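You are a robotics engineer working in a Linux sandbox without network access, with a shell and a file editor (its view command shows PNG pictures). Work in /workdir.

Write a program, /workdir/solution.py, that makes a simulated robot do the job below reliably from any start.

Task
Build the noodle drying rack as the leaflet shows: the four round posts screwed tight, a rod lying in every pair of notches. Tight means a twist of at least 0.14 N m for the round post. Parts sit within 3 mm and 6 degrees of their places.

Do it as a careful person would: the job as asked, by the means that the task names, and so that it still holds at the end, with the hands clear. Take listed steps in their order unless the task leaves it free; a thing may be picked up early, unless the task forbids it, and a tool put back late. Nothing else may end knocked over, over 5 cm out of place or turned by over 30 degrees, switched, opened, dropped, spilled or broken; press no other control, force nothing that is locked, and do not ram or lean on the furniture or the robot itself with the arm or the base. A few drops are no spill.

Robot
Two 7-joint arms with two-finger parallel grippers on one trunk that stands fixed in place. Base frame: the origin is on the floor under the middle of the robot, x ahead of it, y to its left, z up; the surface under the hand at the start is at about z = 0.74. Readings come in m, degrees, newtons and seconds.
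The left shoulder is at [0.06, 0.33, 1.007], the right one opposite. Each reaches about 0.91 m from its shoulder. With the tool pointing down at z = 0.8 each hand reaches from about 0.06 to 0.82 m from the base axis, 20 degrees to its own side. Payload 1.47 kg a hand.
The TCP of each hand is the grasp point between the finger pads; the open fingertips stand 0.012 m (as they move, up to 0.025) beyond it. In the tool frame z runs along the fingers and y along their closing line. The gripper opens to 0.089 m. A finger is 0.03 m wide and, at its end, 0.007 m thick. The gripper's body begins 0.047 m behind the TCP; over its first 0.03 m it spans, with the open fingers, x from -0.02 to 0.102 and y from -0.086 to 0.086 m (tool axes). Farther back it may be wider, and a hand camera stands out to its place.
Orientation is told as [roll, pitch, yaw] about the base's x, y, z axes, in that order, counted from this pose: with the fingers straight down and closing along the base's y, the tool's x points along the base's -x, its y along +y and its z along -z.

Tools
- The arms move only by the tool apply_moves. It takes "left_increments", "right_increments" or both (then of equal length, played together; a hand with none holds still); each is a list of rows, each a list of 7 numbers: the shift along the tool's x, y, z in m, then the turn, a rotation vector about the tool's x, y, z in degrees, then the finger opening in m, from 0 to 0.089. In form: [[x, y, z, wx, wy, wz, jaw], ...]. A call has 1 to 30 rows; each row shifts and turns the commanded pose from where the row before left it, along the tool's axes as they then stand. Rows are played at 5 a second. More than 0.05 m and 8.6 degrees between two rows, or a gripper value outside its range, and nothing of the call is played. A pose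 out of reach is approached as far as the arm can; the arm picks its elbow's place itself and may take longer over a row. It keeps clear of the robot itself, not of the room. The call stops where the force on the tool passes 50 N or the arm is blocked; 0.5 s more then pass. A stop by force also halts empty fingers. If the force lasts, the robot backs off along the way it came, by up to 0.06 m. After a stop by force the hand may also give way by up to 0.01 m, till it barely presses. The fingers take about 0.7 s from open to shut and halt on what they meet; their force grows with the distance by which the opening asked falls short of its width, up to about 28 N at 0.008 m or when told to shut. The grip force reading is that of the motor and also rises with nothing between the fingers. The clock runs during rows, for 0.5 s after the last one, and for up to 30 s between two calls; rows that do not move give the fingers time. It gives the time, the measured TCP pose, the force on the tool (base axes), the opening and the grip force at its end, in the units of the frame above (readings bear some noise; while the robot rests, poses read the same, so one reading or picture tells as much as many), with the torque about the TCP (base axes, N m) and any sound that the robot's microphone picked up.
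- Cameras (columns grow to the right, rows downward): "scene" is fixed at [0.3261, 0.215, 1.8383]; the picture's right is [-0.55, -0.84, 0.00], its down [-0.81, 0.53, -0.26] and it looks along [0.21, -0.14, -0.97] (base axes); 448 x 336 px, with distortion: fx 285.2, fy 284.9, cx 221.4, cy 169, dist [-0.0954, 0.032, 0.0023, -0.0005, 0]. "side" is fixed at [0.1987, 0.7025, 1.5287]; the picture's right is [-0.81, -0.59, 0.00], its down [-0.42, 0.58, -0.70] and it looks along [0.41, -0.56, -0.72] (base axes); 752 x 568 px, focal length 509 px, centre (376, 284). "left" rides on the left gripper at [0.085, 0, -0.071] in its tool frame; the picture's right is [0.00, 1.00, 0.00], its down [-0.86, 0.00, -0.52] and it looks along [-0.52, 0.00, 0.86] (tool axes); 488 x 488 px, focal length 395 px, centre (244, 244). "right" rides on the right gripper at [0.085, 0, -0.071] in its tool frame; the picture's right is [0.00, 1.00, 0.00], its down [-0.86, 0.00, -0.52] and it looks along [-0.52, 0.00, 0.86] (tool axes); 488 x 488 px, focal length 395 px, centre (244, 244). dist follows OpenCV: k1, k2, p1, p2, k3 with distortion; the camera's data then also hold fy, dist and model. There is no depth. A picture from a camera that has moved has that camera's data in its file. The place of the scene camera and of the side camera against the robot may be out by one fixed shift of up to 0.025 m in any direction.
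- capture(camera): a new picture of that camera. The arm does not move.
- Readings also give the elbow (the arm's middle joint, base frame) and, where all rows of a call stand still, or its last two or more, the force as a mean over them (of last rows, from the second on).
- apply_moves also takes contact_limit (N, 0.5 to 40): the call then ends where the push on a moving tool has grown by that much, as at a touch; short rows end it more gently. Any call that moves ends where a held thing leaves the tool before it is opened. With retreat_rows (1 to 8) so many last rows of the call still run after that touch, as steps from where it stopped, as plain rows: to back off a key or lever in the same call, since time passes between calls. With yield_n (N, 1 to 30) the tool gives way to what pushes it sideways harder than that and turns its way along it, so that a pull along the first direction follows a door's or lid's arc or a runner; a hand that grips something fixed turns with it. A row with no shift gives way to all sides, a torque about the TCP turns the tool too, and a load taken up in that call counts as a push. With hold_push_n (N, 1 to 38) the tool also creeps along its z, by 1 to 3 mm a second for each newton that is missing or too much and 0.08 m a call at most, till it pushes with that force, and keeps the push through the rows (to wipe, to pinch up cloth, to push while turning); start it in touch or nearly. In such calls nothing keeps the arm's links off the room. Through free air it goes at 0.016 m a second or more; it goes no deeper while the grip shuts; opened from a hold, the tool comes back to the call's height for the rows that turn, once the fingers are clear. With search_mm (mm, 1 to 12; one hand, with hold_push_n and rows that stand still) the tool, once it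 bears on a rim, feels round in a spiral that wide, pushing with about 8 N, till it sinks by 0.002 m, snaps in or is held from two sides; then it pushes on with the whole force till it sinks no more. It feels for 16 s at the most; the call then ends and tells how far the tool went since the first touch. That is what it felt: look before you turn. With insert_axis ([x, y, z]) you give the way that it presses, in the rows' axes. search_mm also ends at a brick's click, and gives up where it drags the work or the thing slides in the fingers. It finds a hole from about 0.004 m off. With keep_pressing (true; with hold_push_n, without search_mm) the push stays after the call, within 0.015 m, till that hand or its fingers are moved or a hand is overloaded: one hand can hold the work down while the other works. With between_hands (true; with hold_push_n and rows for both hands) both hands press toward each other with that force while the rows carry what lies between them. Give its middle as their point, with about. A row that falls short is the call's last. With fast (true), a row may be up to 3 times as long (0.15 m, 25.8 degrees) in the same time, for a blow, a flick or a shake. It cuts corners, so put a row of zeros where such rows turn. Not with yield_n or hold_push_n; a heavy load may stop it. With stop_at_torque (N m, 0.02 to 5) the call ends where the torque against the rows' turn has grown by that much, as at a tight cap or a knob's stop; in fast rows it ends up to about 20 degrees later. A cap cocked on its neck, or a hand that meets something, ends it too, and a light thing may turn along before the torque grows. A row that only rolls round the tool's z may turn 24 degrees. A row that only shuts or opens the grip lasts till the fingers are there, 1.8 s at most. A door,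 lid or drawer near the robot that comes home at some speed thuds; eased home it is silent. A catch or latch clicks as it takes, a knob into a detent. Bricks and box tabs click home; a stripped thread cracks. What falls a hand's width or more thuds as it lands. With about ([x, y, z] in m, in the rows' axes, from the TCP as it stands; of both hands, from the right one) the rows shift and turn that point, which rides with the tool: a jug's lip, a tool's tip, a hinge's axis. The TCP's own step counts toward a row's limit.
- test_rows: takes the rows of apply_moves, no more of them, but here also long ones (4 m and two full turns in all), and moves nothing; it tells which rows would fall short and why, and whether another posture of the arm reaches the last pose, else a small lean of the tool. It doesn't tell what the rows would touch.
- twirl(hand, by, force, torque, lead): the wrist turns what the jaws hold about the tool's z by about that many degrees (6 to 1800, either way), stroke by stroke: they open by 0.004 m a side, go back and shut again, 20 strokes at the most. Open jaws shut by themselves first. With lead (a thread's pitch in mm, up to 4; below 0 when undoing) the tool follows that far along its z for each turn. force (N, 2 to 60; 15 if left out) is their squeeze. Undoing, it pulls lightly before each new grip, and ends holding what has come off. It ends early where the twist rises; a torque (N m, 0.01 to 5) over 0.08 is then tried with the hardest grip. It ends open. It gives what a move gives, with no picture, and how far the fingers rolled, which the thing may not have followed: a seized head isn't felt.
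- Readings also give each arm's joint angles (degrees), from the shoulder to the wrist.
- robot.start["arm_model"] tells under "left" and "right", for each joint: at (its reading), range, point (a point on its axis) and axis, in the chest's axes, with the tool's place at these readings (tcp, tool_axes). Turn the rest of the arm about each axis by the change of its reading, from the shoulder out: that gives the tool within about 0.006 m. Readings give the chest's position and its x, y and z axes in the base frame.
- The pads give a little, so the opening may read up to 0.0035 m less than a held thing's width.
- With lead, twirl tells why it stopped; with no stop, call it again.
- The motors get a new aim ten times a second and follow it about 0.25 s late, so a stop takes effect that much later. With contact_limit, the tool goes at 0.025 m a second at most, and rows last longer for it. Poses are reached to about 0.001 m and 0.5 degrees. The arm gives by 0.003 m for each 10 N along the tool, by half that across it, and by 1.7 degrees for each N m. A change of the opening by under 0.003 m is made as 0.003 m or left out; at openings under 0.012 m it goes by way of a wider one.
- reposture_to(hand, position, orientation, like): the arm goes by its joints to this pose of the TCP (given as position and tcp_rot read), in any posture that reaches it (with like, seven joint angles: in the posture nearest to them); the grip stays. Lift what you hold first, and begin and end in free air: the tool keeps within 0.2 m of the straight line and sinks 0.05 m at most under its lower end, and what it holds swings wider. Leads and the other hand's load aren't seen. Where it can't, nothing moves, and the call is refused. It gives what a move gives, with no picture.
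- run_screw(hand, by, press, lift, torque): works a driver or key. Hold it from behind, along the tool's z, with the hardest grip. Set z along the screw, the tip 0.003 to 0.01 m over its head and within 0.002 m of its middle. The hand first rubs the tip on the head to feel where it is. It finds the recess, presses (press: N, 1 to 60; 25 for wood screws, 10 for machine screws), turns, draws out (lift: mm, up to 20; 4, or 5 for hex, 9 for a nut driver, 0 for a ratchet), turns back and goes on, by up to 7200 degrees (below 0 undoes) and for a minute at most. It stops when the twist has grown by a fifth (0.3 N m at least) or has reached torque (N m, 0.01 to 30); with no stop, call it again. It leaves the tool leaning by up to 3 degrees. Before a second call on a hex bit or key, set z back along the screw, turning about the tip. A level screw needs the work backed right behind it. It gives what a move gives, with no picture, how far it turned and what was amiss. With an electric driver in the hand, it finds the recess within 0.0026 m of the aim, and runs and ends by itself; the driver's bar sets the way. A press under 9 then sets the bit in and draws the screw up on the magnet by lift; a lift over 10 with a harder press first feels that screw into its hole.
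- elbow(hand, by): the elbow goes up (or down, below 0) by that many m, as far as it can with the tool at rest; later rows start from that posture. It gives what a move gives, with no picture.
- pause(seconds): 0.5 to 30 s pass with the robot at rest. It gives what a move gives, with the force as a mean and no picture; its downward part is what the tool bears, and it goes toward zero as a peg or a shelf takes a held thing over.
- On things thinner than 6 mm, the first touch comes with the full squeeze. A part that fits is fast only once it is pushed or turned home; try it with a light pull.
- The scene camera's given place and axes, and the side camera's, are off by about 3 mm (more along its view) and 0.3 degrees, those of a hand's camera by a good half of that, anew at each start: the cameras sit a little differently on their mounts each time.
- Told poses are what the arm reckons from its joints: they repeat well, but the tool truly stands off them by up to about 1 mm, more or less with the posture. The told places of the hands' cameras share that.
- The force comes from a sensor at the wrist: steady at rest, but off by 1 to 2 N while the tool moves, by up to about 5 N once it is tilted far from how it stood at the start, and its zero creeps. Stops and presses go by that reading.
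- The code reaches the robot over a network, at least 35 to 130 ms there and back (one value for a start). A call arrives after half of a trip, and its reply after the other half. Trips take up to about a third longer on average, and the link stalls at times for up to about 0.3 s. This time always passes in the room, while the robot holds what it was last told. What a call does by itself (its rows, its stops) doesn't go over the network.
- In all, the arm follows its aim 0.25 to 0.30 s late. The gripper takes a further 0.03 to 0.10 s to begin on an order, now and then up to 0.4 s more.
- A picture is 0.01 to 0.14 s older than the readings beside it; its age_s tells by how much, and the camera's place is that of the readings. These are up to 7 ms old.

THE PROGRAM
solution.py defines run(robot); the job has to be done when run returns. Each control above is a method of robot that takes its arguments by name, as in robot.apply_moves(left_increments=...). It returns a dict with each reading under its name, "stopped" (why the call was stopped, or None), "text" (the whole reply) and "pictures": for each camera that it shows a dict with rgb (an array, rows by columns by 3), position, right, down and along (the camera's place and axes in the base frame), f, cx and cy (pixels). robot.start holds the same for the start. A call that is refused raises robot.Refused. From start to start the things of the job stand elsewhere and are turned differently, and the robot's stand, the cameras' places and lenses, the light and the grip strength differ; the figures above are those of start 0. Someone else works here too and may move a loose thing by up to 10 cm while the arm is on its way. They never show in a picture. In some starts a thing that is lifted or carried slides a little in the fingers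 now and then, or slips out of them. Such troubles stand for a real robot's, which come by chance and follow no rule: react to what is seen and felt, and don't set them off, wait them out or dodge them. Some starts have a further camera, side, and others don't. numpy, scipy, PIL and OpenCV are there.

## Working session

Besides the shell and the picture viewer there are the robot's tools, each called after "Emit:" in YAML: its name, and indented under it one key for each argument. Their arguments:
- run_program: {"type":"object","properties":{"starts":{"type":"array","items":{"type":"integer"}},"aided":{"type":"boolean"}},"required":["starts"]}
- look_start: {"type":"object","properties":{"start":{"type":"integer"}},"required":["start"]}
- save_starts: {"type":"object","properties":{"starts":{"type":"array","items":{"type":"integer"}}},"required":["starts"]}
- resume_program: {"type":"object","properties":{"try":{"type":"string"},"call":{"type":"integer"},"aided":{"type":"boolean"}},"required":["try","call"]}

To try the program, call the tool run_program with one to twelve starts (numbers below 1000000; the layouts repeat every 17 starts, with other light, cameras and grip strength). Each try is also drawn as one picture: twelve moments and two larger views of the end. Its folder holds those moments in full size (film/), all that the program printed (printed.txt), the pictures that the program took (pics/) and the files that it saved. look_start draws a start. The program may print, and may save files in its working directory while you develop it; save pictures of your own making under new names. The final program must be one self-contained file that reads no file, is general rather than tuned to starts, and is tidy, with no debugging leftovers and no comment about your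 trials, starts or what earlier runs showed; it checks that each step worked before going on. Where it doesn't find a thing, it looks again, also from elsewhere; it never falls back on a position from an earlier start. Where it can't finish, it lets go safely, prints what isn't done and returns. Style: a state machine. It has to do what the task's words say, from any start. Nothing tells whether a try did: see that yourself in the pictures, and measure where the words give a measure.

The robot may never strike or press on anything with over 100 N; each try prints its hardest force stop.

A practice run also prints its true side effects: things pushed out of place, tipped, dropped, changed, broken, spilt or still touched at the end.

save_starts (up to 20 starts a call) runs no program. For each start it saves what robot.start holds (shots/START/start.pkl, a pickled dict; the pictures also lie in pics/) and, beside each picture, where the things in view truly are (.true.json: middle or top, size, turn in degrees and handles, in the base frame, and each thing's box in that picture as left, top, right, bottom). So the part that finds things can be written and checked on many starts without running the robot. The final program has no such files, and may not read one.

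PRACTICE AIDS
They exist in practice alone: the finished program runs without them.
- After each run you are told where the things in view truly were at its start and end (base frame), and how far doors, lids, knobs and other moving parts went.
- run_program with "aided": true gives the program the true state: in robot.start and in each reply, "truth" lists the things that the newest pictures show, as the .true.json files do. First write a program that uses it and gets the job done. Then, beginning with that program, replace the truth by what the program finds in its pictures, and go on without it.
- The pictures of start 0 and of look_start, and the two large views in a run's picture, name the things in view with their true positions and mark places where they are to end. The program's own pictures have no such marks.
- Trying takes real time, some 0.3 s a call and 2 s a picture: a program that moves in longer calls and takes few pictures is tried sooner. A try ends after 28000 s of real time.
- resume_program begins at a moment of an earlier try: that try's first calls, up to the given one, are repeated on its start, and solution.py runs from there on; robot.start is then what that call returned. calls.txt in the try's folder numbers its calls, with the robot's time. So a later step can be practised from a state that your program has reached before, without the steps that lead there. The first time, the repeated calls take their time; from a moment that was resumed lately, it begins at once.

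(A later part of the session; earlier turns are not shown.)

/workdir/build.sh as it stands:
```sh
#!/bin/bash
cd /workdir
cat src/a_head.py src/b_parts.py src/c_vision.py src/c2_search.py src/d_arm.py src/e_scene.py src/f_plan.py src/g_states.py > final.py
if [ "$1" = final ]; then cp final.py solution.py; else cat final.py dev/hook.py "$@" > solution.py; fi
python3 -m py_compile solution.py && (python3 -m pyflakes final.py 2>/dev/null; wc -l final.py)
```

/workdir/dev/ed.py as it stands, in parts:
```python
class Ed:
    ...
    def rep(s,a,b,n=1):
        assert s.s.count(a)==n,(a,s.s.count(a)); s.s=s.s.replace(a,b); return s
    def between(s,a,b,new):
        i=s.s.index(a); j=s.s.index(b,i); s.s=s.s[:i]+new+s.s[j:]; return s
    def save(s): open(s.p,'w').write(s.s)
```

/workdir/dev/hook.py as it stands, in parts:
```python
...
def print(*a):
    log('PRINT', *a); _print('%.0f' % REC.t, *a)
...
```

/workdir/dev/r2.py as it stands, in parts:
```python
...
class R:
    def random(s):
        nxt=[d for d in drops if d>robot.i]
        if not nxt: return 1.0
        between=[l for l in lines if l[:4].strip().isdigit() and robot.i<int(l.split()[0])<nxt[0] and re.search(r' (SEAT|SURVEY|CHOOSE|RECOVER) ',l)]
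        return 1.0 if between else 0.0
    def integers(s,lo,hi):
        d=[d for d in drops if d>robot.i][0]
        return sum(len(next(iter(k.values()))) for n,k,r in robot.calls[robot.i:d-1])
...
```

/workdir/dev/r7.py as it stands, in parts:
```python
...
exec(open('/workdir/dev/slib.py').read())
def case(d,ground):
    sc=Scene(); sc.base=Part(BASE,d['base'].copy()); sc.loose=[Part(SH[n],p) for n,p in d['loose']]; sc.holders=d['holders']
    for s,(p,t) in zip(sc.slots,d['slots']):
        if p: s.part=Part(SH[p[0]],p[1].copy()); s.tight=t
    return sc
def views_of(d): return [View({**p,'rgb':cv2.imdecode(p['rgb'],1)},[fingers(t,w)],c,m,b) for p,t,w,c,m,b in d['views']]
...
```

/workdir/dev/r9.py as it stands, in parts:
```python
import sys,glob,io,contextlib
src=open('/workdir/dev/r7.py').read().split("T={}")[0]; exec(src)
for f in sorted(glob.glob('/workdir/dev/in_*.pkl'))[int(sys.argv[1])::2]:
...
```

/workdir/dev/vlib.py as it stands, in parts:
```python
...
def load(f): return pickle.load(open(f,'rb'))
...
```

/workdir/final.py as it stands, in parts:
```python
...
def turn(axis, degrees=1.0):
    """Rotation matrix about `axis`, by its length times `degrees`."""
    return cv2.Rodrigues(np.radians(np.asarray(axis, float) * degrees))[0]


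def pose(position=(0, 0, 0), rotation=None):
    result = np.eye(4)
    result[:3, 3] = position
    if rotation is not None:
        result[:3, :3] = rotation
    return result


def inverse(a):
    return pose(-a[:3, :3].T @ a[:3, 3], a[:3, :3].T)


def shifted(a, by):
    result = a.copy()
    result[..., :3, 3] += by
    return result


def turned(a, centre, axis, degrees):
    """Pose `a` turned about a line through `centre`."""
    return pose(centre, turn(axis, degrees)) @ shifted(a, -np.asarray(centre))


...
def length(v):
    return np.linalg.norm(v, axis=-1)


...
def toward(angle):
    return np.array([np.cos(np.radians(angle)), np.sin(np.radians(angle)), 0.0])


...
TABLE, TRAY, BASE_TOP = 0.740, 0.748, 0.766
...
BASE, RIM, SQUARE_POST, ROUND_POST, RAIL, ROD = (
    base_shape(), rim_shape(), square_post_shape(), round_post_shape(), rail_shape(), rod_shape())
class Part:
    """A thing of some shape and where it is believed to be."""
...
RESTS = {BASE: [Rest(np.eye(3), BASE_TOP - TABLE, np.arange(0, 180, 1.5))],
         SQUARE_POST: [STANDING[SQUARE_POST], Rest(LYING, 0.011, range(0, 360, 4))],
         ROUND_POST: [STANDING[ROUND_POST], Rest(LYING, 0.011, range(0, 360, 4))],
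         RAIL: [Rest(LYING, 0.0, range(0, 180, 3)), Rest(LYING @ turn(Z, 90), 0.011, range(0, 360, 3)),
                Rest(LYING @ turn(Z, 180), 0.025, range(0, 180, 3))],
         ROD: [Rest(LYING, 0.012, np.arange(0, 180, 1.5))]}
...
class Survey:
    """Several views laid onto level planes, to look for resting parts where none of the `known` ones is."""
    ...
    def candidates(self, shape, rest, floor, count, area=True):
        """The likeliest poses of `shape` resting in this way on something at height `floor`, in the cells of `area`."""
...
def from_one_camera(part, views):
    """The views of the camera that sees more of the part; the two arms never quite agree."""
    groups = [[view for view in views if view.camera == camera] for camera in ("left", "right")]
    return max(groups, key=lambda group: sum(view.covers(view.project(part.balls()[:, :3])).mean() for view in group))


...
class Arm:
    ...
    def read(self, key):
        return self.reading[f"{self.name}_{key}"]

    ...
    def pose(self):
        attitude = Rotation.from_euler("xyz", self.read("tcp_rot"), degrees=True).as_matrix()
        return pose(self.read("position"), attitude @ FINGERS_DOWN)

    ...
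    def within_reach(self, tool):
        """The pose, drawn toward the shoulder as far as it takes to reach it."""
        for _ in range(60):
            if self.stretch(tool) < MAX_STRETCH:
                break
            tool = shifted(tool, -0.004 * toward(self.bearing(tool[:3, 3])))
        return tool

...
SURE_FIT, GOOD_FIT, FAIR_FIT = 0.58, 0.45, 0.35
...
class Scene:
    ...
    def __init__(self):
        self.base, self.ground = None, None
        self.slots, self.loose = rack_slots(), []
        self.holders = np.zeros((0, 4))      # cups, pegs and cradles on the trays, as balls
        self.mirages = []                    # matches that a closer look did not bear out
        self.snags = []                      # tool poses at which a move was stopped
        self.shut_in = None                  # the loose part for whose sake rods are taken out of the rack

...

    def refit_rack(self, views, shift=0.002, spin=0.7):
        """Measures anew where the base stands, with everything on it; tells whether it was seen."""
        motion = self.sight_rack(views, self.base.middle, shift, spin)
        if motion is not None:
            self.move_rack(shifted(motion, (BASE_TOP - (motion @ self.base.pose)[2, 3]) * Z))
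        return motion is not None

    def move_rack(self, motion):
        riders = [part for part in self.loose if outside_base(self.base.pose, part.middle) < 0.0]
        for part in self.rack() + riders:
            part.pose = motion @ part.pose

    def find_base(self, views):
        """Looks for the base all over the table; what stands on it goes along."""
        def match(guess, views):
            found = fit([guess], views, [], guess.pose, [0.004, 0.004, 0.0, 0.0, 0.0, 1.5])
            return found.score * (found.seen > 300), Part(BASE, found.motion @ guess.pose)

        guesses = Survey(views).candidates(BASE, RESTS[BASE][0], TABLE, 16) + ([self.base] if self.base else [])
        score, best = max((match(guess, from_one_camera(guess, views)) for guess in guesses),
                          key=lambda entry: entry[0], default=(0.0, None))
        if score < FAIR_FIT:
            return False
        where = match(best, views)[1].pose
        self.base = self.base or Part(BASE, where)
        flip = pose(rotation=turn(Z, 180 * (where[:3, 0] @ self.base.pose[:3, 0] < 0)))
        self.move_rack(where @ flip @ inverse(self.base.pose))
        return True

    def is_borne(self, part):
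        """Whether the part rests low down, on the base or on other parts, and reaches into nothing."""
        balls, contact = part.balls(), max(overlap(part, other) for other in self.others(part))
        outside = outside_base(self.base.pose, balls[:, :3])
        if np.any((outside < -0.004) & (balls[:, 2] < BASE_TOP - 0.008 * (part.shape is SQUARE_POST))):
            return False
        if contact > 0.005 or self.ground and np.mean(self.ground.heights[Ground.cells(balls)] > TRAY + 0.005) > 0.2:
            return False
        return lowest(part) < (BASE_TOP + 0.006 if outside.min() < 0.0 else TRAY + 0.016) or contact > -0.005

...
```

```bash
cd /workdir; cat src/f_plan.py
```

```text
# ---------------------------------------------------------------- planning

PAD = 0.011             # how far the fingertips reach past the line along which they hold a part
SHORT_PAD = 0.0065      # the same for a rod that is to be laid on the table
SHALLOW_PAD = -0.0035   # and for a part that is only tipped or swept
NARROW = 0.0065         # the least by which the fingers open wider than a part
ROOMY, TIGHT = 0.003, 0.0005        # the clearance that is wanted round the hand, and the least that will do
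LIFT = 0.035            # the straight way up that frees a part from what holds it
HOVER = 0.07            # the height over a part from which the hand takes a look at it
TIPPING = 55.0
STROKE_STEP = 8
TILTS = (0, 8, -8, 15, -15, 22, -22, 30, -30, 38, -38, 46, -46)

# How a part is held: its width, the opening to approach with, places along it to hold it by (best first), further ones
# for laying it aside, the steps in which the fingers can go round it, and the turns that leave it looking the same.
Handling = namedtuple("Handling", "width opening holds spare_holds roll_step symmetries")
Plan = namedtuple("Plan", "arm part grip opening goal cost")


def symmetries(roll_step, flips):
    rolls = range(0, 360, roll_step)
    return np.array([pose(rotation=turn(X, flip) @ turn(Z, roll)) for flip in flips for roll in rolls])


def on_axis(*heights, x=0.0):
    return [(x, 0.0, z) for z in heights]


POST_HOLDS = on_axis(POST - 0.016, POST - 0.028, POST - 0.042)
HANDLING = {
    SQUARE_POST: Handling(0.022, 0.037, POST_HOLDS, on_axis(0.035, 0.016), 90, symmetries(90, [0])),
    ROUND_POST: Handling(0.022, 0.037, POST_HOLDS, on_axis(0.035, 0.016), 15, symmetries(15, [0])),
    RAIL: Handling(0.022, 0.035, on_axis(0, 0.034, -0.034, x=0.0125), on_axis(0.06, -0.06, 0.085, -0.085, x=0.0125),
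                   90, symmetries(360, [0, 180])),
    ROD: Handling(0.012, 0.021, on_axis(0, 0.025, -0.025, 0.05, -0.05, 0.075, -0.075),
                  on_axis(0.1, -0.1, 0.125, -0.125), 15, symmetries(15, [0, 180]))}


def grasps(scene, part, pad=PAD, anywhere=False):
    """Tool poses that hold the part with the fingertips clear of the ground, and a cost for each."""
    handling = HANDLING[part.shape]
    first_roll = heading(part.pose[2, :2]) + 90.0 if handling.roll_step < 90 else 0.0
    tools, costs = [], []
    for roll in range(0, 360, handling.roll_step):
        closing = part.pose[:3, :3] @ toward(first_roll + roll)
        if abs(closing[2]) > (0.3 if handling.roll_step < 90 else 0.72):
            continue
        for tilt, (rank, hold) in itertools.product(TILTS, enumerate(handling.holds + anywhere * handling.spare_holds)):
            along = turn(closing, tilt) @ unit(closing * closing[2] - Z)
            tool = pose(carried(part.pose, hold) - (finger_tip(0.0) - pad) * along,
                        np.column_stack([np.cross(closing, along), closing, along]))
            back = max(0.002 - scene.headroom(tool, handling.opening), 0.0) / max(-along[2], 0.1)
            slant = abs(along @ part.pose[:3, 2])
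            bite = (pad - back) * np.sqrt(max(1 - slant ** 2, 0.0)) + 0.015 * slant
            if bite > min(pad - 0.001, 0.004) and back < 0.015:
                tools.append(shifted(tool, -back * along))
                costs.append(0.3 * rank + 30.0 * back)
    return np.reshape(tools, (-1, 4, 4)), np.array(costs)


def strain(arm, tools):
    return np.maximum(arm.effort(tools), arm.effort(shifted(tools, LIFT * Z)))


def poised(tool, height=LIFT):
    """The pose at this height over `tool` from which the fingers slide onto a part, even if they close on a slant."""
    return shifted(tool, height * Z - LIFT * tool[2, 1] * tool[:3, 1])


def access(scene, arm, tool, opening, obstacles):
    """The clearance of a hand on its way to `tool` and straight up from there."""
    way = [shifted(tool, height * Z) for height in (0.0, 0.02, 0.045, HOVER)]
    way += [poised(tool), poised(tool, HOVER)] if abs(tool[2, 1]) > 0.1 else []
    return min(scene.clearance(arm, step, opening, obstacles) for step in way)


def lies_under(part, balls, within=np.inf):
    """Whether any of the balls, but for those of pins and studs, is over the part and `within` that height of it."""
    own = part.balls()[:, None]
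    rise = balls[:, 2] - own[..., 2]
    over = length(own[..., :2] - balls[:, :2]) < own[..., 3] + balls[:, 3] - 0.004
    return np.any(over & (rise > 0.008) & (rise < within) & (balls[:, 3] > 0.004))


def way_out(scene, arm, tool, opening, obstacles, load=None):
    """The level shift, mostly none at all, after which the hand can go straight up; None if it is shut in."""
    def room(step):
        return scene.clearance(arm, step, opening, obstacles, load)

    least = min(room(tool) - 0.001, TIGHT)
    backward = heading(arm.wrist(tool) - (carried(tool, load.middle) if load else tool[:3, 3]))
    heights = np.arange(0.015, obstacles[:, 2].max() + 0.1 - tool[2, 3], 0.015)
    for distance, slant in [(0.0, 0), *itertools.product((0.03, 0.06, 0.1, 0.15, 0.22, 0.3), (0, 40, -40))]:
        way = distance * toward(backward + slant)
        steps = [share * way for share in np.linspace(1.0, 0.0, int(distance / 0.015), endpoint=False)]
        if (not distance or np.isfinite(arm.effort(shifted(tool, way)))) and all(
                room(shifted(tool, step)) > least for step in [way + height * Z for height in heights] + steps):
            return way
    return None


def room_to_pick(scene, arm, part, tool, obstacles, lifting=True):
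    """The room round the hand and the opening that gives it; between close neighbours the fingers open less."""
    handling, ways = HANDLING[part.shape], []
    for opening in (handling.opening, handling.width + NARROW):
        ways.append((min(access(scene, arm, tool, opening, obstacles), (opening - handling.width) / 2,
                         hand_gap(hand_boxes(opening)[10:], tool, part.balls())), opening))
        if not -0.005 < ways[0][0] < ROOMY:
            break
    room, opening = max(ways)
    load = Part(part.shape, inverse(tool) @ part.pose) if lifting else None
    if room > TIGHT and (lifting and lies_under(part, obstacles, LIFT + 0.02)
                         or way_out(scene, arm, shifted(tool, LIFT * Z), opening, obstacles, load) is None):
        return -1.0, opening
    return room, opening


def can_grip(scene, arms, part, room, pad=PAD, at=None):
    """Whether some arm can pick the part up with this much room, from where it is or from where the part `at` is."""
    tools, obstacles = grasps(scene, at or part, pad, anywhere=True)[0], scene.obstacles(part)
    return any(room_to_pick(scene, arm, at or part, tool, obstacles)[0] > room
               for arm in arms for tool in tools[np.isfinite(strain(arm, tools))])


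def released(tool, shape):
    """The pose that lets go of a part without the lower finger sinking."""
    handling = HANDLING[shape]
    return shifted(tool, abs(tool[2, 1]) * (handling.opening - handling.width) / 2 * Z)


def plans(scene, arms, parts, goals, lifting=True, **manner):
    """Ways to bring one of `parts` to one of the poses `goals`, roomy and easy ones first."""
    tables, totals = [], []
    for part in parts:
        tools, costs = grasps(scene, part, **manner)
        apart = max(scene.gap_to_base(part), 0.0)       # near parts go first, as the rack soon shuts them in
        for order, arm in enumerate(arms):
            cost = costs + strain(arm, tools) + scene.misgiving(tools) + 0.3 * order
            cost = cost + 1.5 * apart + 25.0 * min(apart, 0.12)
            picks = tools[np.isfinite(cost)]
            places = goals @ (inverse(part.pose) @ picks)[:, None]
            total = cost[np.isfinite(cost), None] + strain(arm, places) + scene.misgiving(places)
            tables += [(arm, part, picks, places, *index) for index in np.argwhere(np.isfinite(total))]
            totals += total[np.isfinite(total)].tolist()
    obstacles = {part: scene.obstacles(part) for part in parts}

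    @functools.lru_cache(maxsize=None)
    def room_at(arm, part, tool):
        return room_to_pick(scene, arm, part, np.frombuffer(tool).reshape(4, 4), obstacles[part], lifting)

    order, tight = np.argsort(totals), []
    for index in order:
        arm, part, picks, places, pick, place = tables[index]
        room, opening = room_at(arm, part, picks[pick].tobytes())
        if room > TIGHT:
            letting_go = released(places[pick, place], part.shape)
            room = min(room, access(scene, arm, letting_go, HANDLING[part.shape].opening, obstacles[part]))
            plan = Plan(arm, part, inverse(picks[pick]) @ part.pose, opening, goals[place], totals[index])
            if room > ROOMY and opening == HANDLING[part.shape].opening:
                yield plan
            elif room > TIGHT:
                tight.append(plan)
            if tight and totals[index] > tight[0].cost + 2.0:
                yield tight.pop(0)
    yield from tight


def resting_places(scene, part, rotation, near, aloof=False):
    """Poses of the part, with these axes or turned about the vertical, on bare level ground; nearest first.

    If `aloof`, places that are far from other parts and neither near the base nor behind it come first.
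    """
    space, places = scene.open_space(part), []
    spots = Survey.grid[::12, ::12].reshape(-1, 2)
    remote = np.maximum(np.min([length(spots - shoulder[:2]) for shoulder in SHOULDERS.values()], 0) - 0.68, 0.0)
    for angle in range(0, 360, 30):
        axes = turn(Z, angle) @ rotation
        footprint = np.pad(spots, ((0, 0), (0, 1)))[:, None] + part.shape.balls[:, :3] @ axes.T
        room = space[Ground.cells(footprint)].min(1)
        costs = length(spots - near[:2]) + (3.0 + 9.0 * aloof) * remote
        costs -= 8.0 * np.minimum(room, 0.075 if aloof else 0.05)
        for reach in (0.0, 0.15) if aloof else ():
            costs -= 6.0 * np.minimum(outside_base(scene.base.pose, footprint - reach * X).min(1), 0.09)
        for spot, cost in zip(spots[room > 0.022], costs[room > 0.022]):
            height = scene.height(np.append(spot, 0.0)) - np.min(part.shape.edges[:, 0] @ axes[2])
            places.append((cost, pose([*spot, height], axes)))
    return [place for _, place in sorted(places, key=lambda entry: entry[0])]


def detours(scene, arms, part, goals=None, clear_of=None):
    """Ways to put a part on a bare spot from where it can go to one of `goals`, or else out of the way (of `clear_of`).

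    A rail that lies on its side is tipped up, or else taken to where there is room for that.
    """
    variants = HANDLING[part.shape].symmetries[::max(1, 90 // HANDLING[part.shape].roll_step // 2)]
    rest = np.eye(3) if part.pose[2, 2] > 0.9 and part.shape in STANDING and goals is None else LYING
    if part.shape is RAIL and rail_roll(part.pose) > 60.0:
        rest = LYING @ turn(Z, 90.0 * round(rail_roll(part.pose) / 90.0))
        places = resting_places(scene, part, rest @ turn(Z, -TIPPING), part.middle, aloof=goals is None)[:400:2]
        if places:
            tipped = (np.array(places)[:, None] @ variants).reshape(-1, 4, 4)
            yield from plans(scene, arms, [part], tipped, pad=SHALLOW_PAD)
        goals = None
    pad = SHORT_PAD if part.shape is ROD else PAD
    if not can_grip(scene, arms, part, TIGHT, pad):
        return
    near = part.middle if goals is None else (part.middle + scene.base.middle) / 2
    places = (place for place in resting_places(scene, part, rest, near, aloof=goals is None)
              if not clear_of or overlap(Part(part.shape, place), clear_of) < -0.09)
    for place in itertools.islice(places, 0, 420, 7):
        start, part.pose = part.pose, place
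        useful = goals is None or next(plans(scene, arms, [part], goals), None)
        part.pose = start
        if useful:
            yield from itertools.islice(plans(scene, arms, [part], place @ variants, pad=pad, anywhere=True), 2)


def blockers(scene, arms, parts):
    """The movable parts that keep the hand from `parts`, each with the one it shuts in; the freest grasp first."""
    ranked = []
    for part, arm in itertools.product(parts, arms):
        neighbours = [other for other in scene.loose + scene.free_rods()
                      if other is not part and overlap(part, other) > -0.16]
        fixed, opening = scene.obstacles(part, *neighbours), HANDLING[part.shape].opening
        tools, costs = grasps(scene, part, anywhere=True)
        costs = costs + strain(arm, tools)
        feasible = np.argsort(costs)[:np.isfinite(costs).sum()]
        for index in feasible[::1 + len(feasible) // 100]:
            if access(scene, arm, tools[index], opening, fixed) > ROOMY:
                group = [other for other in neighbours if lies_under(part, other.balls())
                         or access(scene, arm, tools[index], opening, other.balls()) < ROOMY]
                ranked += [(len(group) + 0.3 * costs[index], other, part) for other in group]
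    return list(dict.fromkeys(entry[1:] for entry in sorted(ranked, key=lambda entry: entry[0])))


def sweeps(scene, arms, part, where):
    """The poses a little to the side of `where` at which the lying part could be gripped."""
    for distance in (0.012, -0.012, 0.018, -0.018):
        moved = Part(part.shape, shifted(where, distance * unit(np.cross(Z, where[:3, 2]))))
        if scene.part_clearance(moved, scene.obstacles(part)) > -0.003 and can_grip(scene, arms, part, TIGHT, at=moved):
            yield moved.pose


def nudges(scene, arms, parts):
    """Ways to sweep parts that lie too close to a ledge or a neighbour away from it, between the open fingers."""
    for part in parts:
        if abs(part.pose[2, 2]) < 0.5 and not can_grip(scene, arms, part, TIGHT):
            for goal in sweeps(scene, arms, part, part.pose):
                yield from plans(scene, arms, [part], goal[None], lifting=False, pad=SHALLOW_PAD, anywhere=True)


def shoving_tools(scene, part, way):
    """Tool poses with the closed fingertips behind the lying part, low enough to push it the whole `way`."""
    ahead, aside = unit(way), unit(np.cross(Z, way))
    points = carried(part.pose, part.shape.edges[:, 0])
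    behind = part.middle + (np.min((points - part.middle) @ ahead) - 0.008) * ahead
    core = np.array([[*behind + distance * ahead, 0.0] for distance in np.arange(-0.02, 0.02, 0.003)])
    for spin, sideways, forward, offset in itertools.product(range(0, 360, 90), (0, 12, -12, 24, -24, 34, -34, 44, -44),
                                                             (0, 15, 30), (0.0, 0.004, -0.004, 0.008, -0.008)):
        rotation = hand_rotation(heading(ahead) + spin, sideways * aside + forward * ahead)
        tips = behind + offset * aside - np.abs(ahead @ rotation[:, :2]) @ (0.015, 0.007) * ahead
        tool = pose(tips - finger_tip(0.0) * rotation[:, 2], rotation)
        headroom = min(scene.headroom(shifted(tool, share * way), 0.0) for share in np.linspace(0, 1, 5))
        tool[2, 3] += max(0.002 - headroom, -0.003)
        miss = hand_gap(hand_boxes(0.0)[:4], shifted(tool, 0.02 * ahead), core)
        if miss < 0.003:
            yield tool, 100.0 * abs(offset) + 500.0 * miss


def shoves_along(scene, arms, part, way):
    """Ways to push the lying part by the shift `way`, roomy and easy ones first."""
    obstacles, options = scene.obstacles(part), []
    for (tool, cost), arm in itertools.product(shoving_tools(scene, part, way), arms):
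        cost = cost + strain(arm, np.array([tool, shifted(tool, way)])).max() + scene.misgiving(tool)
        if np.isfinite(cost):
            options.append((cost, arm, tool))
    options.sort(key=lambda option: option[0])
    for room, (cost, arm, tool) in itertools.product((ROOMY, 3 * TIGHT), options):
        if all(access(scene, arm, shifted(tool, share * way), 0.0, obstacles) > room for share in np.linspace(0, 1, 9)):
            yield Plan(arm, part, inverse(tool) @ part.pose, 0.0, shifted(part.pose, way), cost)


def shoves(scene, arms, parts):
    """Ways to push parts lengthwise from where they cannot be gripped to where they can be gripped or swept."""
    for part in parts:
        if abs(part.pose[2, 2]) > 0.2 or can_grip(scene, arms, part, ROOMY):
            continue
        obstacles, axis, open_ways = scene.obstacles(part), unit(part.pose[:3, 2] * (1, 1, 0)), {-1, 1}
        for distance, sign in itertools.product(np.arange(0.03, 0.3, 0.02), (-1, 1)):
            way = sign * distance * axis
            moved = Part(part.shape, shifted(part.pose, way))
            if moved.middle[0] < scene.ground.edge + 0.05 or scene.part_clearance(moved, obstacles) < -0.005:
                open_ways.discard(sign)
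            if sign not in open_ways or not can_grip(scene, arms, part, TIGHT, SHALLOW_PAD, at=moved):
                continue
            roomy = can_grip(scene, arms, part, ROOMY, at=moved)
            if roomy or next(sweeps(scene, arms, part, moved.pose), None) is not None:
                open_ways.discard(sign)
                yield from shoves_along(scene, arms, part, way)


def come_to_rest(shape, where):
    """Where a part ends up that is let go at this pose: a rail that leans on an edge falls over."""
    if shape is not RAIL:
        return where
    corners = carried(where, RAIL.edges[:, 0])
    fall = rail_roll(where) - 90.0 * np.floor((rail_roll(where) + 10.0) / 90.0)
    return turned(where, corners[corners[:, 2].argmin()], unit(np.cross(where[:3, 0], Z)), fall)


def sag_room(scene, arm, tools, obstacles):
    """The gap that the held part keeps at these tool poses even if it slides and tips."""
    loads = [Part(arm.load.shape, tool @ arm.load.pose) for tool in tools]
    return min(scene.part_clearance(load, obstacles, sagging=True) for load in loads)


def route(scene, arm, goal, step):
    """Poses from here to `goal`, by the lowest way over the things in between."""
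    start, obstacles = arm.aim, scene.obstacles()
    opening = round(arm.read("width"), 3)
    wanted = min(0.015, *(scene.clearance(arm, end, opening, obstacles, arm.load) - 0.002 for end in (start, goal)))
    heights = np.arange(max(start[2, 3], goal[2, 3]), max(start[2, 3], goal[2, 3], 1.19) + 0.01, 0.025)
    ways = [way_out(scene, arm, end, opening, obstacles, arm.load) for end in (start, goal)]
    out, back = ([shifted(end, way)] if np.any(way) else [] for end, way in zip((start, goal), ways))
    best, least_lack = None, np.inf
    for height in heights if arm.load else (0.0, *heights):
        gates = (out or [start]) + (back or [goal])
        over = [shifted(gate, (height - gate[2, 3]) * Z) for gate in gates if height > gate[2, 3] + 0.002]
        poses = arm.path([corner for corner in out + over + back for _ in range(2)] + [goal], step, 7.5)
        poses = [arm.within_reach(tool) for tool in poses[:-1]] + [goal]
        lack = max(wanted - min(scene.clearance(arm, tool, opening, obstacles, arm.load) for tool in poses), 0.0)
        if arm.load:
            level = [tool for tool in poses if tool[2, 3] > height - 0.003]
            lack += 0.1 * max(0.003 - sag_room(scene, arm, level, obstacles), 0.0)
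        if lack < least_lack - 0.0005 or lack == 0.0:
            best, least_lack = poses, lack
        if lack == 0.0:
            break
    return best


def lookout(scene, arm, slot, place, other_side):
    """The lowest safe tool pose beside the way down to `place` from which the camera sees past the held part.

    The part is not held nearer to the table's edge than it has to be.
    """
    ahead, aside = unit(place[:3, :2].T * (1, 1, 0))
    spots = [shifted(place, distance * ahead + side * aside)
             for distance in {ROD: [0.06], RAIL: [0.03]}.get(slot.shape, [0.0, 0.03]) for side in (-0.04, 0.04)]
    risks = np.array([arm.stretch(spot) / 10 + max(scene.ground.edge + 0.13 - spot[0, 3], 0.0) for spot in spots])
    options = itertools.product(slot.entry + np.arange(0.035, 0.22, 0.01), zip(-risks if other_side else risks, spots))
    obstacles, opening = scene.obstacles(), round(arm.read("width"), 3)
    best, best_room = None, -np.inf
    for height, (_, spot) in sorted(options, key=lambda option: option[0] + option[1][0]):
        tools = [arm.within_reach(shifted(tool, height * Z)) for tool in (spot, place)]
        room = min(sag_room(scene, arm, tools, obstacles),
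                   *(scene.clearance(arm, tool, opening, obstacles) for tool in tools))
        if room > best_room:
            best, best_room = tools[0], room
        if room > 0.004:
            break
    return best


def strokes(scene, arm, post):
    """The tool poses of the longest easy stroke that screws the standing round post down."""
    hold, obstacles = carried(post.pose, POST_HOLDS[0]), scene.obstacles(post)
    opening, outward = HANDLING[ROUND_POST].opening, arm.bearing(hold)

    def usable(tool):
        reachable = np.isfinite(arm.effort(shifted(tool, 0.015 * Z)))
        return reachable and scene.clearance(arm, tool, opening, obstacles) > ROOMY

    def swing(tool, angles):
        return list(itertools.takewhile(usable, (turned(tool, hold, Z, angle) for angle in angles)))

    best, best_merit = [], -np.inf
    for lean in TILTS[:1] + TILTS[1::2]:
        rotation = hand_rotation(180.0 + outward, lean * toward(outward))
        middle = pose(hold - (finger_tip(0.0) - PAD) * rotation[:, 2], rotation)
        back = swing(middle, range(0, 101, STROKE_STEP))
        stroke = back[::-1] + swing(middle, range(-STROKE_STEP, -101, -STROKE_STEP)) if back else []
        if len(stroke) > 3 and len(stroke) - 0.45 * lean > best_merit:
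            best, best_merit = stroke, len(stroke) - 0.45 * lean
    return best


PUSH_OPENING = 0.07
Push = namedtuple("Push", "arm tools base")


def awkwardness(scene, arms, bases):
    """For each pose of the base, how hard its top places are for the arms that have the parts at hand."""
    total = np.zeros(len(bases))
    for slot in scene.slots[10:]:
        tools, costs = grasps(scene, Part(slot.shape, scene.base.pose @ slot.place))
        tools = bases[:, None] @ (inverse(scene.base.pose) @ tools[costs < 0.2])
        total += np.minimum(strain(scene.supplier(arms, slot.shape), tools).min(1), 25.0)
    return total


def base_room(scene, base):
    """The margin that the base at this pose keeps from the table's edge, the trays and loose parts."""
    rim = carried(base, BASE.edges[:, 0])
    parts = np.vstack([part.balls() for part in scene.loose] + [[0, 0, 0, 0]])
    return min(rim[:, 0].min() - scene.ground.edge + 0.015, scene.ground.room[Ground.cells(rim)].min() - 0.012,
               np.min(outside_base(base, parts[:, :3]) - parts[:, 3]) - 0.025)


def pushes(scene, arms):
    """Ways to slide the base, with two fingertips on one side, to where the rack is easier to build."""
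    base, slides = scene.base.pose, []
    room = min(base_room(scene, base) - 0.001, 0.0)
    for side, slant, distance, spin in itertools.product(range(4), (-18, -9, 0, 9, 18), np.arange(0.02, 0.13, 0.01),
                                                         (-14, -7, 0, 7, 14)):
        depth, width = np.roll(BASE_HALF, side)
        inward, along = base[:3, :3] @ toward(90 * side), base[:3, :3] @ toward(90 * side + 90)
        # where on that side a push gives this motion, for a plate that rubs evenly all over
        offset = -(0.1 ** 2 * np.radians(spin) / distance + depth * toward(slant)[1]) / toward(slant)[0]
        steps = [turned(shifted(base, share * distance * turn(Z, slant + share * spin / 2) @ inward),
                        base[:3, 3] + share * distance * turn(Z, slant + share * spin / 2) @ inward, Z, share * spin)
                 for share in np.linspace(0.0, 1.0, 5)]
        if abs(offset) < width - 0.055 and all(base_room(scene, step) > room for step in steps[:0:-1]):
            contact = base[:3, 3] - depth * inward + offset * along
            slides.append((contact, inward, steps, 10 * distance + 0.03 * abs(spin)))
    costs = awkwardness(scene, arms, np.array([slide[2][-1] for slide in slides] + [base]))
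    costs[:-1] += [slide[3] + 5.0 for slide in slides]
    obstacles = scene.obstacles(scene.base)
    for index in itertools.takewhile(lambda index: index < len(slides), np.argsort(costs)):
        contact, inward, steps, _ = slides[index]
        for lean, arm, flip in itertools.product((0, 10, 18, 25, 32, 38), arms, (0, 180)):
            rotation = hand_rotation(heading(inward) + flip, -lean * inward)
            low = max(scene.height(contact - 0.03 * inward), TABLE) + 0.006
            corner = contact - (BASE_TOP - low) * (np.tan(np.radians(lean)) * inward + Z)
            front = turn(np.cross(Z, inward), lean) @ inward
            tool = pose(corner - finger_tip(PUSH_OPENING) * rotation[:, 2] - 0.015 * front, rotation)
            tools = [shifted(tool, -0.014 * inward)] + [step @ inverse(base) @ tool for step in steps]
            if (np.isfinite(strain(arm, np.array(tools))).all()
                    and access(scene, arm, tools[0], PUSH_OPENING, obstacles) > 0.004
                    and all(hand_gap(hand_boxes(PUSH_OPENING), tool, obstacles) > 0.004 for tool in tools)):
                yield Push(arm, tools, steps[-1])
                break
```

```bash
cd /workdir; cat dev/slib.py; cat dev/ed.py; python3 - <<'E'
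import pickle,gzip
exec(open('/workdir/dev/slib.py').read())
import glob
for f in sorted(glob.glob('/workdir/dev/in_*.pkl'))[:3]:
    D=load(f); print(f,len(D),[ (sum(p is not None for p,t in d['slots']),len(d['views'])) for d in D])
E
```

```text
exec(open('/workdir/dev/vlib.py').read())
SH={s.name:s for s in (BASE,SQUARE_POST,ROUND_POST,RAIL,ROD)}
class FakeRobot: start={'left_width':0.089,'right_width':0.089,'left_tcp_rot':[0,0,0],'right_tcp_rot':[0,0,0],'left_position':[.4,.1,1.1],'right_position':[.4,-.1,1.1]}
arms=[Arm(FakeRobot,'right'),Arm(FakeRobot,'left')]
def saved_scene(name):
    d=load(f'/workdir/dev/sc_{name}.pkl'); sc=Scene(); sc.base=Part(BASE,d['base']); sc.loose=[Part(SH[n],p) for n,p in d['loose']]; sc.holders=d['holders']
    sc.ground=Ground.__new__(Ground); sc.ground.__dict__=d['ground']
    for s,(p,t) in zip(sc.slots,d['slots']):
        if p: s.part=Part(SH[p[0]],p[1]); s.tight=t
    return sc
def scene_of(s):
    b,L,h,g=load('/workdir/dev/scenes.pkl')[s]; sc=Scene(); sc.base=Part(BASE,b); sc.loose=[Part(SH[n],p) for n,p in L]; sc.holders=h
    sc.ground=Ground.__new__(Ground); sc.ground.__dict__=g; return sc
def plot(sc,f='v/a.png',extra=()):
    S=4; h=sc.ground.heights
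    im=np.dstack([np.where(h>0.75,60,np.where(h>0.741,150,200))]*3).astype(np.uint8); im=cv2.resize(im,None,fx=2,fy=2,interpolation=cv2.INTER_NEAREST)
    px=lambda p:(int((p[1]+0.76)/0.001),int((p[0]-0.24)/0.001))
    cv2.polylines(im,[np.array([px(carried(sc.base.pose,(x*.15,y*.11,0))) for x,y in ((1,1),(1,-1),(-1,-1),(-1,1))])],True,(0,0,0))
    cv2.line(im,px((sc.ground.edge,-1)),px((sc.ground.edge,1)),(255,0,0))
    for b in sc.holders: cv2.circle(im,px(b),int(b[3]*1000),(255,255,0),1)
    for p in sc.others(sc.base)+list(extra):
        for b in p.balls(): cv2.circle(im,px(b),int(b[3]*1000),(0,0,255) if p in sc.loose else (0,160,0) if p in extra else (0,90,160),1)
    if os.path.exists(f): os.remove(f)
    cv2.imwrite(f,im[::-1,::-1])
def stock_case(name):
    d=load(f'/workdir/dev/ts_{name}.pkl'); sc=Scene(); sc.base=Part(BASE,d['base']); sc.loose=[Part(SH[n],p) for n,p in d['loose']]; sc.holders=d['holders']
    if d['ground']: sc.ground=Ground.__new__(Ground); sc.ground.__dict__=d['ground']
    for s,(p,t) in zip(sc.slots,d['slots']):
        if p: s.part=Part(SH[p[0]],p[1]); s.tight=t
    return sc,[View({**p,'rgb':cv2.imdecode(p['rgb'],1)},[fingers(t,w)],c,m,b) for p,t,w,c,m,b in d['views']]
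class Ed:
    def __init__(s,name): s.p=f'/workdir/src/{name}.py'; s.s=open(s.p).read()
    def rep(s,a,b,n=1):
        assert s.s.count(a)==n,(a,s.s.count(a)); s.s=s.s.replace(a,b); return s
    def between(s,a,b,new):
        i=s.s.index(a); j=s.s.index(b,i); s.s=s.s[:i]+new+s.s[j:]; return s
    def save(s): open(s.p,'w').write(s.s)
/workdir/dev/in_031_start135.pkl 6 [(10, 4), (14, 4), (14, 4), (16, 4), (20, 4), (20, 4)]
/workdir/dev/in_031_start136.pkl 7 [(10, 4), (10, 4), (14, 4), (14, 4), (16, 4), (16, 4), (20, 4)]
/workdir/dev/in_037_start140.pkl 8 [(10, 4), (11, 4), (14, 4), (14, 4), (14, 4), (14, 4), (16, 4), (20, 4)]
```

```bash
cd /workdir; cp -r src dev/src_039; python3 - <<'E'
exec(open('dev/ed.py').read())
Ed('e_scene').between("    def refit_rack(self","    def move_rack",'''    def refit_rack(self, views, shift=0.002, spin=0.7):
        """Measures anew where the rack stands, searching the table after a poor match; tells whether it was seen."""
        found = fit(self.rack(), views, self.loose, pose(self.base.middle), [shift, shift, 0.0005, 0.0, 0.0, spin])
        if found.score < GOOD_FIT:
            return self.find_base(views)
        self.move_rack(shifted(found.motion, (BASE_TOP - (found.motion @ self.base.pose)[2, 3]) * Z))
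        return True

''').between("    def find_base(self","    def is_borne",'''    def find_base(self, views):
        """Looks all over the table for the base, with what stands on it; tells whether it was seen."""
        def match(guess, shift, spin, one_camera=True):
            guess = guess @ pose(rotation=turn(Z, 180 * (guess[:3, 0] @ self.base.pose[:3, 0] < 0)))
            rack = [Part(part.shape, guess @ inverse(self.base.pose) @ part.pose) for part in self.rack()]
            found = fit(rack, from_one_camera(rack[0], views) if one_camera else views, [], guess,
                        [shift, shift, 0.0, 0.0, 0.0, spin])
            return found.score * (found.seen > 300), found.motion @ guess

        guesses = Survey(views).candidates(BASE, RESTS[BASE][0], TABLE, 16) + [self.base]
        matches = sorted((match(guess.pose, 0.004, 1.5) for guess in guesses), key=lambda entry: -entry[0])
        matches += [match(where, 0.015, 2.0) for _, where in matches[:3]]       # its rods and rims look alike
        score, where = max(matches, key=lambda entry: entry[0])
        if score > FAIR_FIT:
            self.move_rack(match(where, 0.004, 1.5, one_camera=False)[1] @ inverse(self.base.pose))
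        return score > FAIR_FIT

''').rep("self.base, self.ground = None, None","self.base, self.ground = Part(BASE, pose(BASE_TOP * Z)), None").save()
Ed('d_arm').rep("for _ in range(60):","for _ in range(150):").save()
E
./build.sh; cat dev/vlib.py | head -30
cat > dev/r12.py <<'E'
"""find_base with a displaced belief"""
import sys,glob,time
exec(open('/workdir/dev/slib.py').read())
src=open('/workdir/dev/r7.py').read(); exec(src[src.index('def case'):src.index('T={}')])
rng=np.random.default_rng(1)
_fit=fit; S=[]
def fit(*a,**k):
    r=_fit(*a,**k); S.append((r.score,(r.motion@a[0][0].pose)[:2,3])); return r
for f in sorted(glob.glob('/workdir/dev/in_*.pkl'))[int(sys.argv[1])::2]:
    D=load(f)
    for d in (D[0],D[len(D)//2],D[-1]):
        V=views_of(d); sc=case(d,None); sc.refit_rack(V); true=sc.base.pose.copy(); s0=S[-1][0]
        r=rng.uniform(0.012,0.1); 
        sc.move_rack(turned(pose(r*toward(rng.uniform(0,360))),true[:3,3],Z,rng.uniform(-15,15)*rng.integers(2)))
        S.clear(); t=time.process_time(); ok=sc.refit_rack(V)
        false=max([s for s,p in S if length(p-true[:2,3])>0.004] or [0])
        print(f[-12:-4],len(sc.rack()),'moved %.0f'%(r*1000),ok,'err %.1f'%(1000*length((sc.base.pose-true)[:3,3])),'true %.2f false %.2f'%(s0,false),'hits',sum(length(p-true[:2,3])<0.004 for s,p in S[:18]),'t %.0f'%(time.process_time()-t),flush=True)
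E
(timeout 550 python3 dev/r12.py 0 > /tmp/a0 2>&1 & timeout 550 python3 dev/r12.py 1 >/tmp/a1 2>&1; wait); cat /tmp/a0 /tmp/a1
```

```text
2313 final.py
import pickle,sys,os,time,glob
for _f in ('a_head','b_parts','c_vision','c2_search','d_arm','e_scene','f_plan','g_states'):
    if os.path.exists(f'/workdir/src/{_f}.py'): exec(compile(open(f'/workdir/src/{_f}.py').read(),_f,'exec'))
np.set_printoptions(precision=4,suppress=True,linewidth=170)
def load(f): return pickle.load(open(f,'rb'))
def mkview(p,mount=np.eye(4),bal=np.ones(3)): return View(p,[fingers(p['tool'],p['width'])],p.get('arm','left'),mount,bal)
def lying(yaw,roll=0): return turn(Z,yaw)@LYING@turn(Z,roll)
def true_parts(T):
    P=[]
    for t in T:
        c=np.array(t['centre'])
        if 'base' in t['name']: P.append(Part(BASE,pose([c[0],c[1],BASE_TOP],turn(Z,t['yaw']))))
        elif 'square' in t['name']:
            P.append(Part(SQUARE_POST,pose([c[0],c[1],TRAY+TENON],turn(Z,t['yaw'])))); P.append(Part(ROUND_POST,pose([c[0]-0.053,c[1],TRAY])))
        elif 'rail' in t['name']:
            R=lying(t['yaw']+90,0 if c[2]>0.755 else 90); P.append(Part(RAIL,pose(c-0.0125*R[:,0],R)))
        elif 'rod' in t['name']: P.append(Part(ROD,pose(c,lying(t['yaw']))))
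    return P
def draw(view,parts,others=(),scale=2,im=None,col=(0,255,0)):
    if im is None: im=cv2.resize(view.colour[:,:,::-1],None,fx=scale,fy=scale,interpolation=cv2.INTER_CUBIC).clip(0,255).astype(np.uint8)
    for p in parts:
        pts,n=view.outline([p],[q for q in list(parts)+list(others) if q is not p])
        for u in (view.project(pts)+0.5)*scale-0.5: cv2.circle(im,(int(round(u[0])),int(round(u[1]))),int(scale>2.5)*2,col,-1)
    return im
def save(f,ims,cols):
    ims=list(ims)
    while len(ims)%cols: ims.append(ims[0]*0)
    if os.path.exists(f): os.remove(f)
    cv2.imwrite(f,np.vstack([np.hstack(ims[i:i+cols]) for i in range(0,len(ims),cols)]))
start135 11 moved 57 True err 0.0 true 0.49 false 0.14 hits 1 t 9
start135 17 moved 39 True err 0.0 true 0.71 false 0.40 hits 1 t 17
start135 21 moved 48 False err 48.0 true 0.51 false 0.15 hits 0 t 19
start140 11 moved 59 True err 0.0 true 0.69 false 0.46 hits 0 t 9
start140 15 moved 39 True err 0.0 true 0.67 false 0.34 hits 1 t 12
start140 21 moved 30 True err 34.1 true 0.66 false 0.49 hits 0 t 1
start148 11 moved 37 True err 0.0 true 0.58 false 0.32 hits 0 t 9
start148 15 moved 76 True err 0.0 true 0.58 false 0.38 hits 1 t 13
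start148 21 moved 26 True err 0.0 true 0.58 false 0.40 hits 2 t 21
start150 11 moved 67 True err 0.1 true 0.58 false 0.35 hits 0 t 9
start150 17 moved 93 True err 0.0 true 0.69 false 0.38 hits 2 t 16
start150 21 moved 17 True err 0.0 true 0.65 false 0.46 hits 1 t 22
start152 11 moved 64 True err 0.0 true 0.57 false 0.32 hits 1 t 9
start152 15 moved 57 True err 0.0 true 0.59 false 0.28 hits 1 t 13
start152 21 moved 84 False err 84.1 true 0.58 false 0.18 hits 0 t 19
tart3060 11 moved 83 True err 0.0 true 0.62 false 0.39 hits 1 t 10
tart3060 15 moved 87 True err 0.0 true 0.59 false 0.39 hits 2 t 13
tart3060 21 moved 36 True err 33.9 true 0.65 false 0.46 hits 0 t 1
tart3074 11 moved 75 True err 0.0 true 0.61 false 0.36 hits 0 t 9
tart3074 17 moved 68 True err 0.0 true 0.70 false 0.51 hits 1 t 15
tart3074 21 moved 25 True err 0.1 true 0.56 false 0.37 hits 1 t 21
start136 11 moved 57 True err 0.0 true 0.60 false 0.33 hits 0 t 10
start136 15 moved 39 True err 0.0 true 0.68 false 0.37 hits 1 t 13
start136 21 moved 48 True err 0.0 true 0.60 false 0.45 hits 2 t 22
start147 11 moved 59 True err 0.0 true 0.72 false 0.41 hits 0 t 9
start147 15 moved 39 True err 0.0 true 0.70 false 0.37 hits 2 t 12
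start147 21 moved 30 True err 0.0 true 0.66 false 0.43 hits 0 t 21
start149 11 moved 37 True err 0.0 true 0.63 false 0.37 hits 0 t 10
start149 15 moved 76 True err 0.0 true 0.63 false 0.32 hits 2 t 13
start149 21 moved 26 True err 0.0 true 0.64 false 0.47 hits 2 t 23
start151 11 moved 67 True err 0.0 true 0.53 false 0.36 hits 0 t 10
start151 15 moved 93 True err 0.1 true 0.54 false 0.34 hits 2 t 13
start151 21 moved 17 True err 0.0 true 0.57 false 0.41 hits 2 t 21
tart3052 11 moved 64 False err 64.2 true 0.53 false 0.27 hits 0 t 10
tart3052 15 moved 57 True err 0.0 true 0.61 false 0.34 hits 1 t 12
tart3052 21 moved 84 True err 0.0 true 0.56 false 0.32 hits 0 t 21
tart3071 11 moved 83 True err 0.0 true 0.67 false 0.44 hits 0 t 10
tart3071 16 moved 87 True err 0.0 true 0.69 false 0.38 hits 1 t 13
tart3071 21 moved 36 True err 34.1 true 0.68 false 0.48 hits 0 t 1
tart3095 11 moved 75 True err 0.0 true 0.67 false 0.35 hits 1 t 9
tart3095 15 moved 68 True err 0.0 true 0.64 false 0.43 hits 1 t 12
tart3095 21 moved 25 True err 0.0 true 0.65 false 0.38 hits 0 t 21
```

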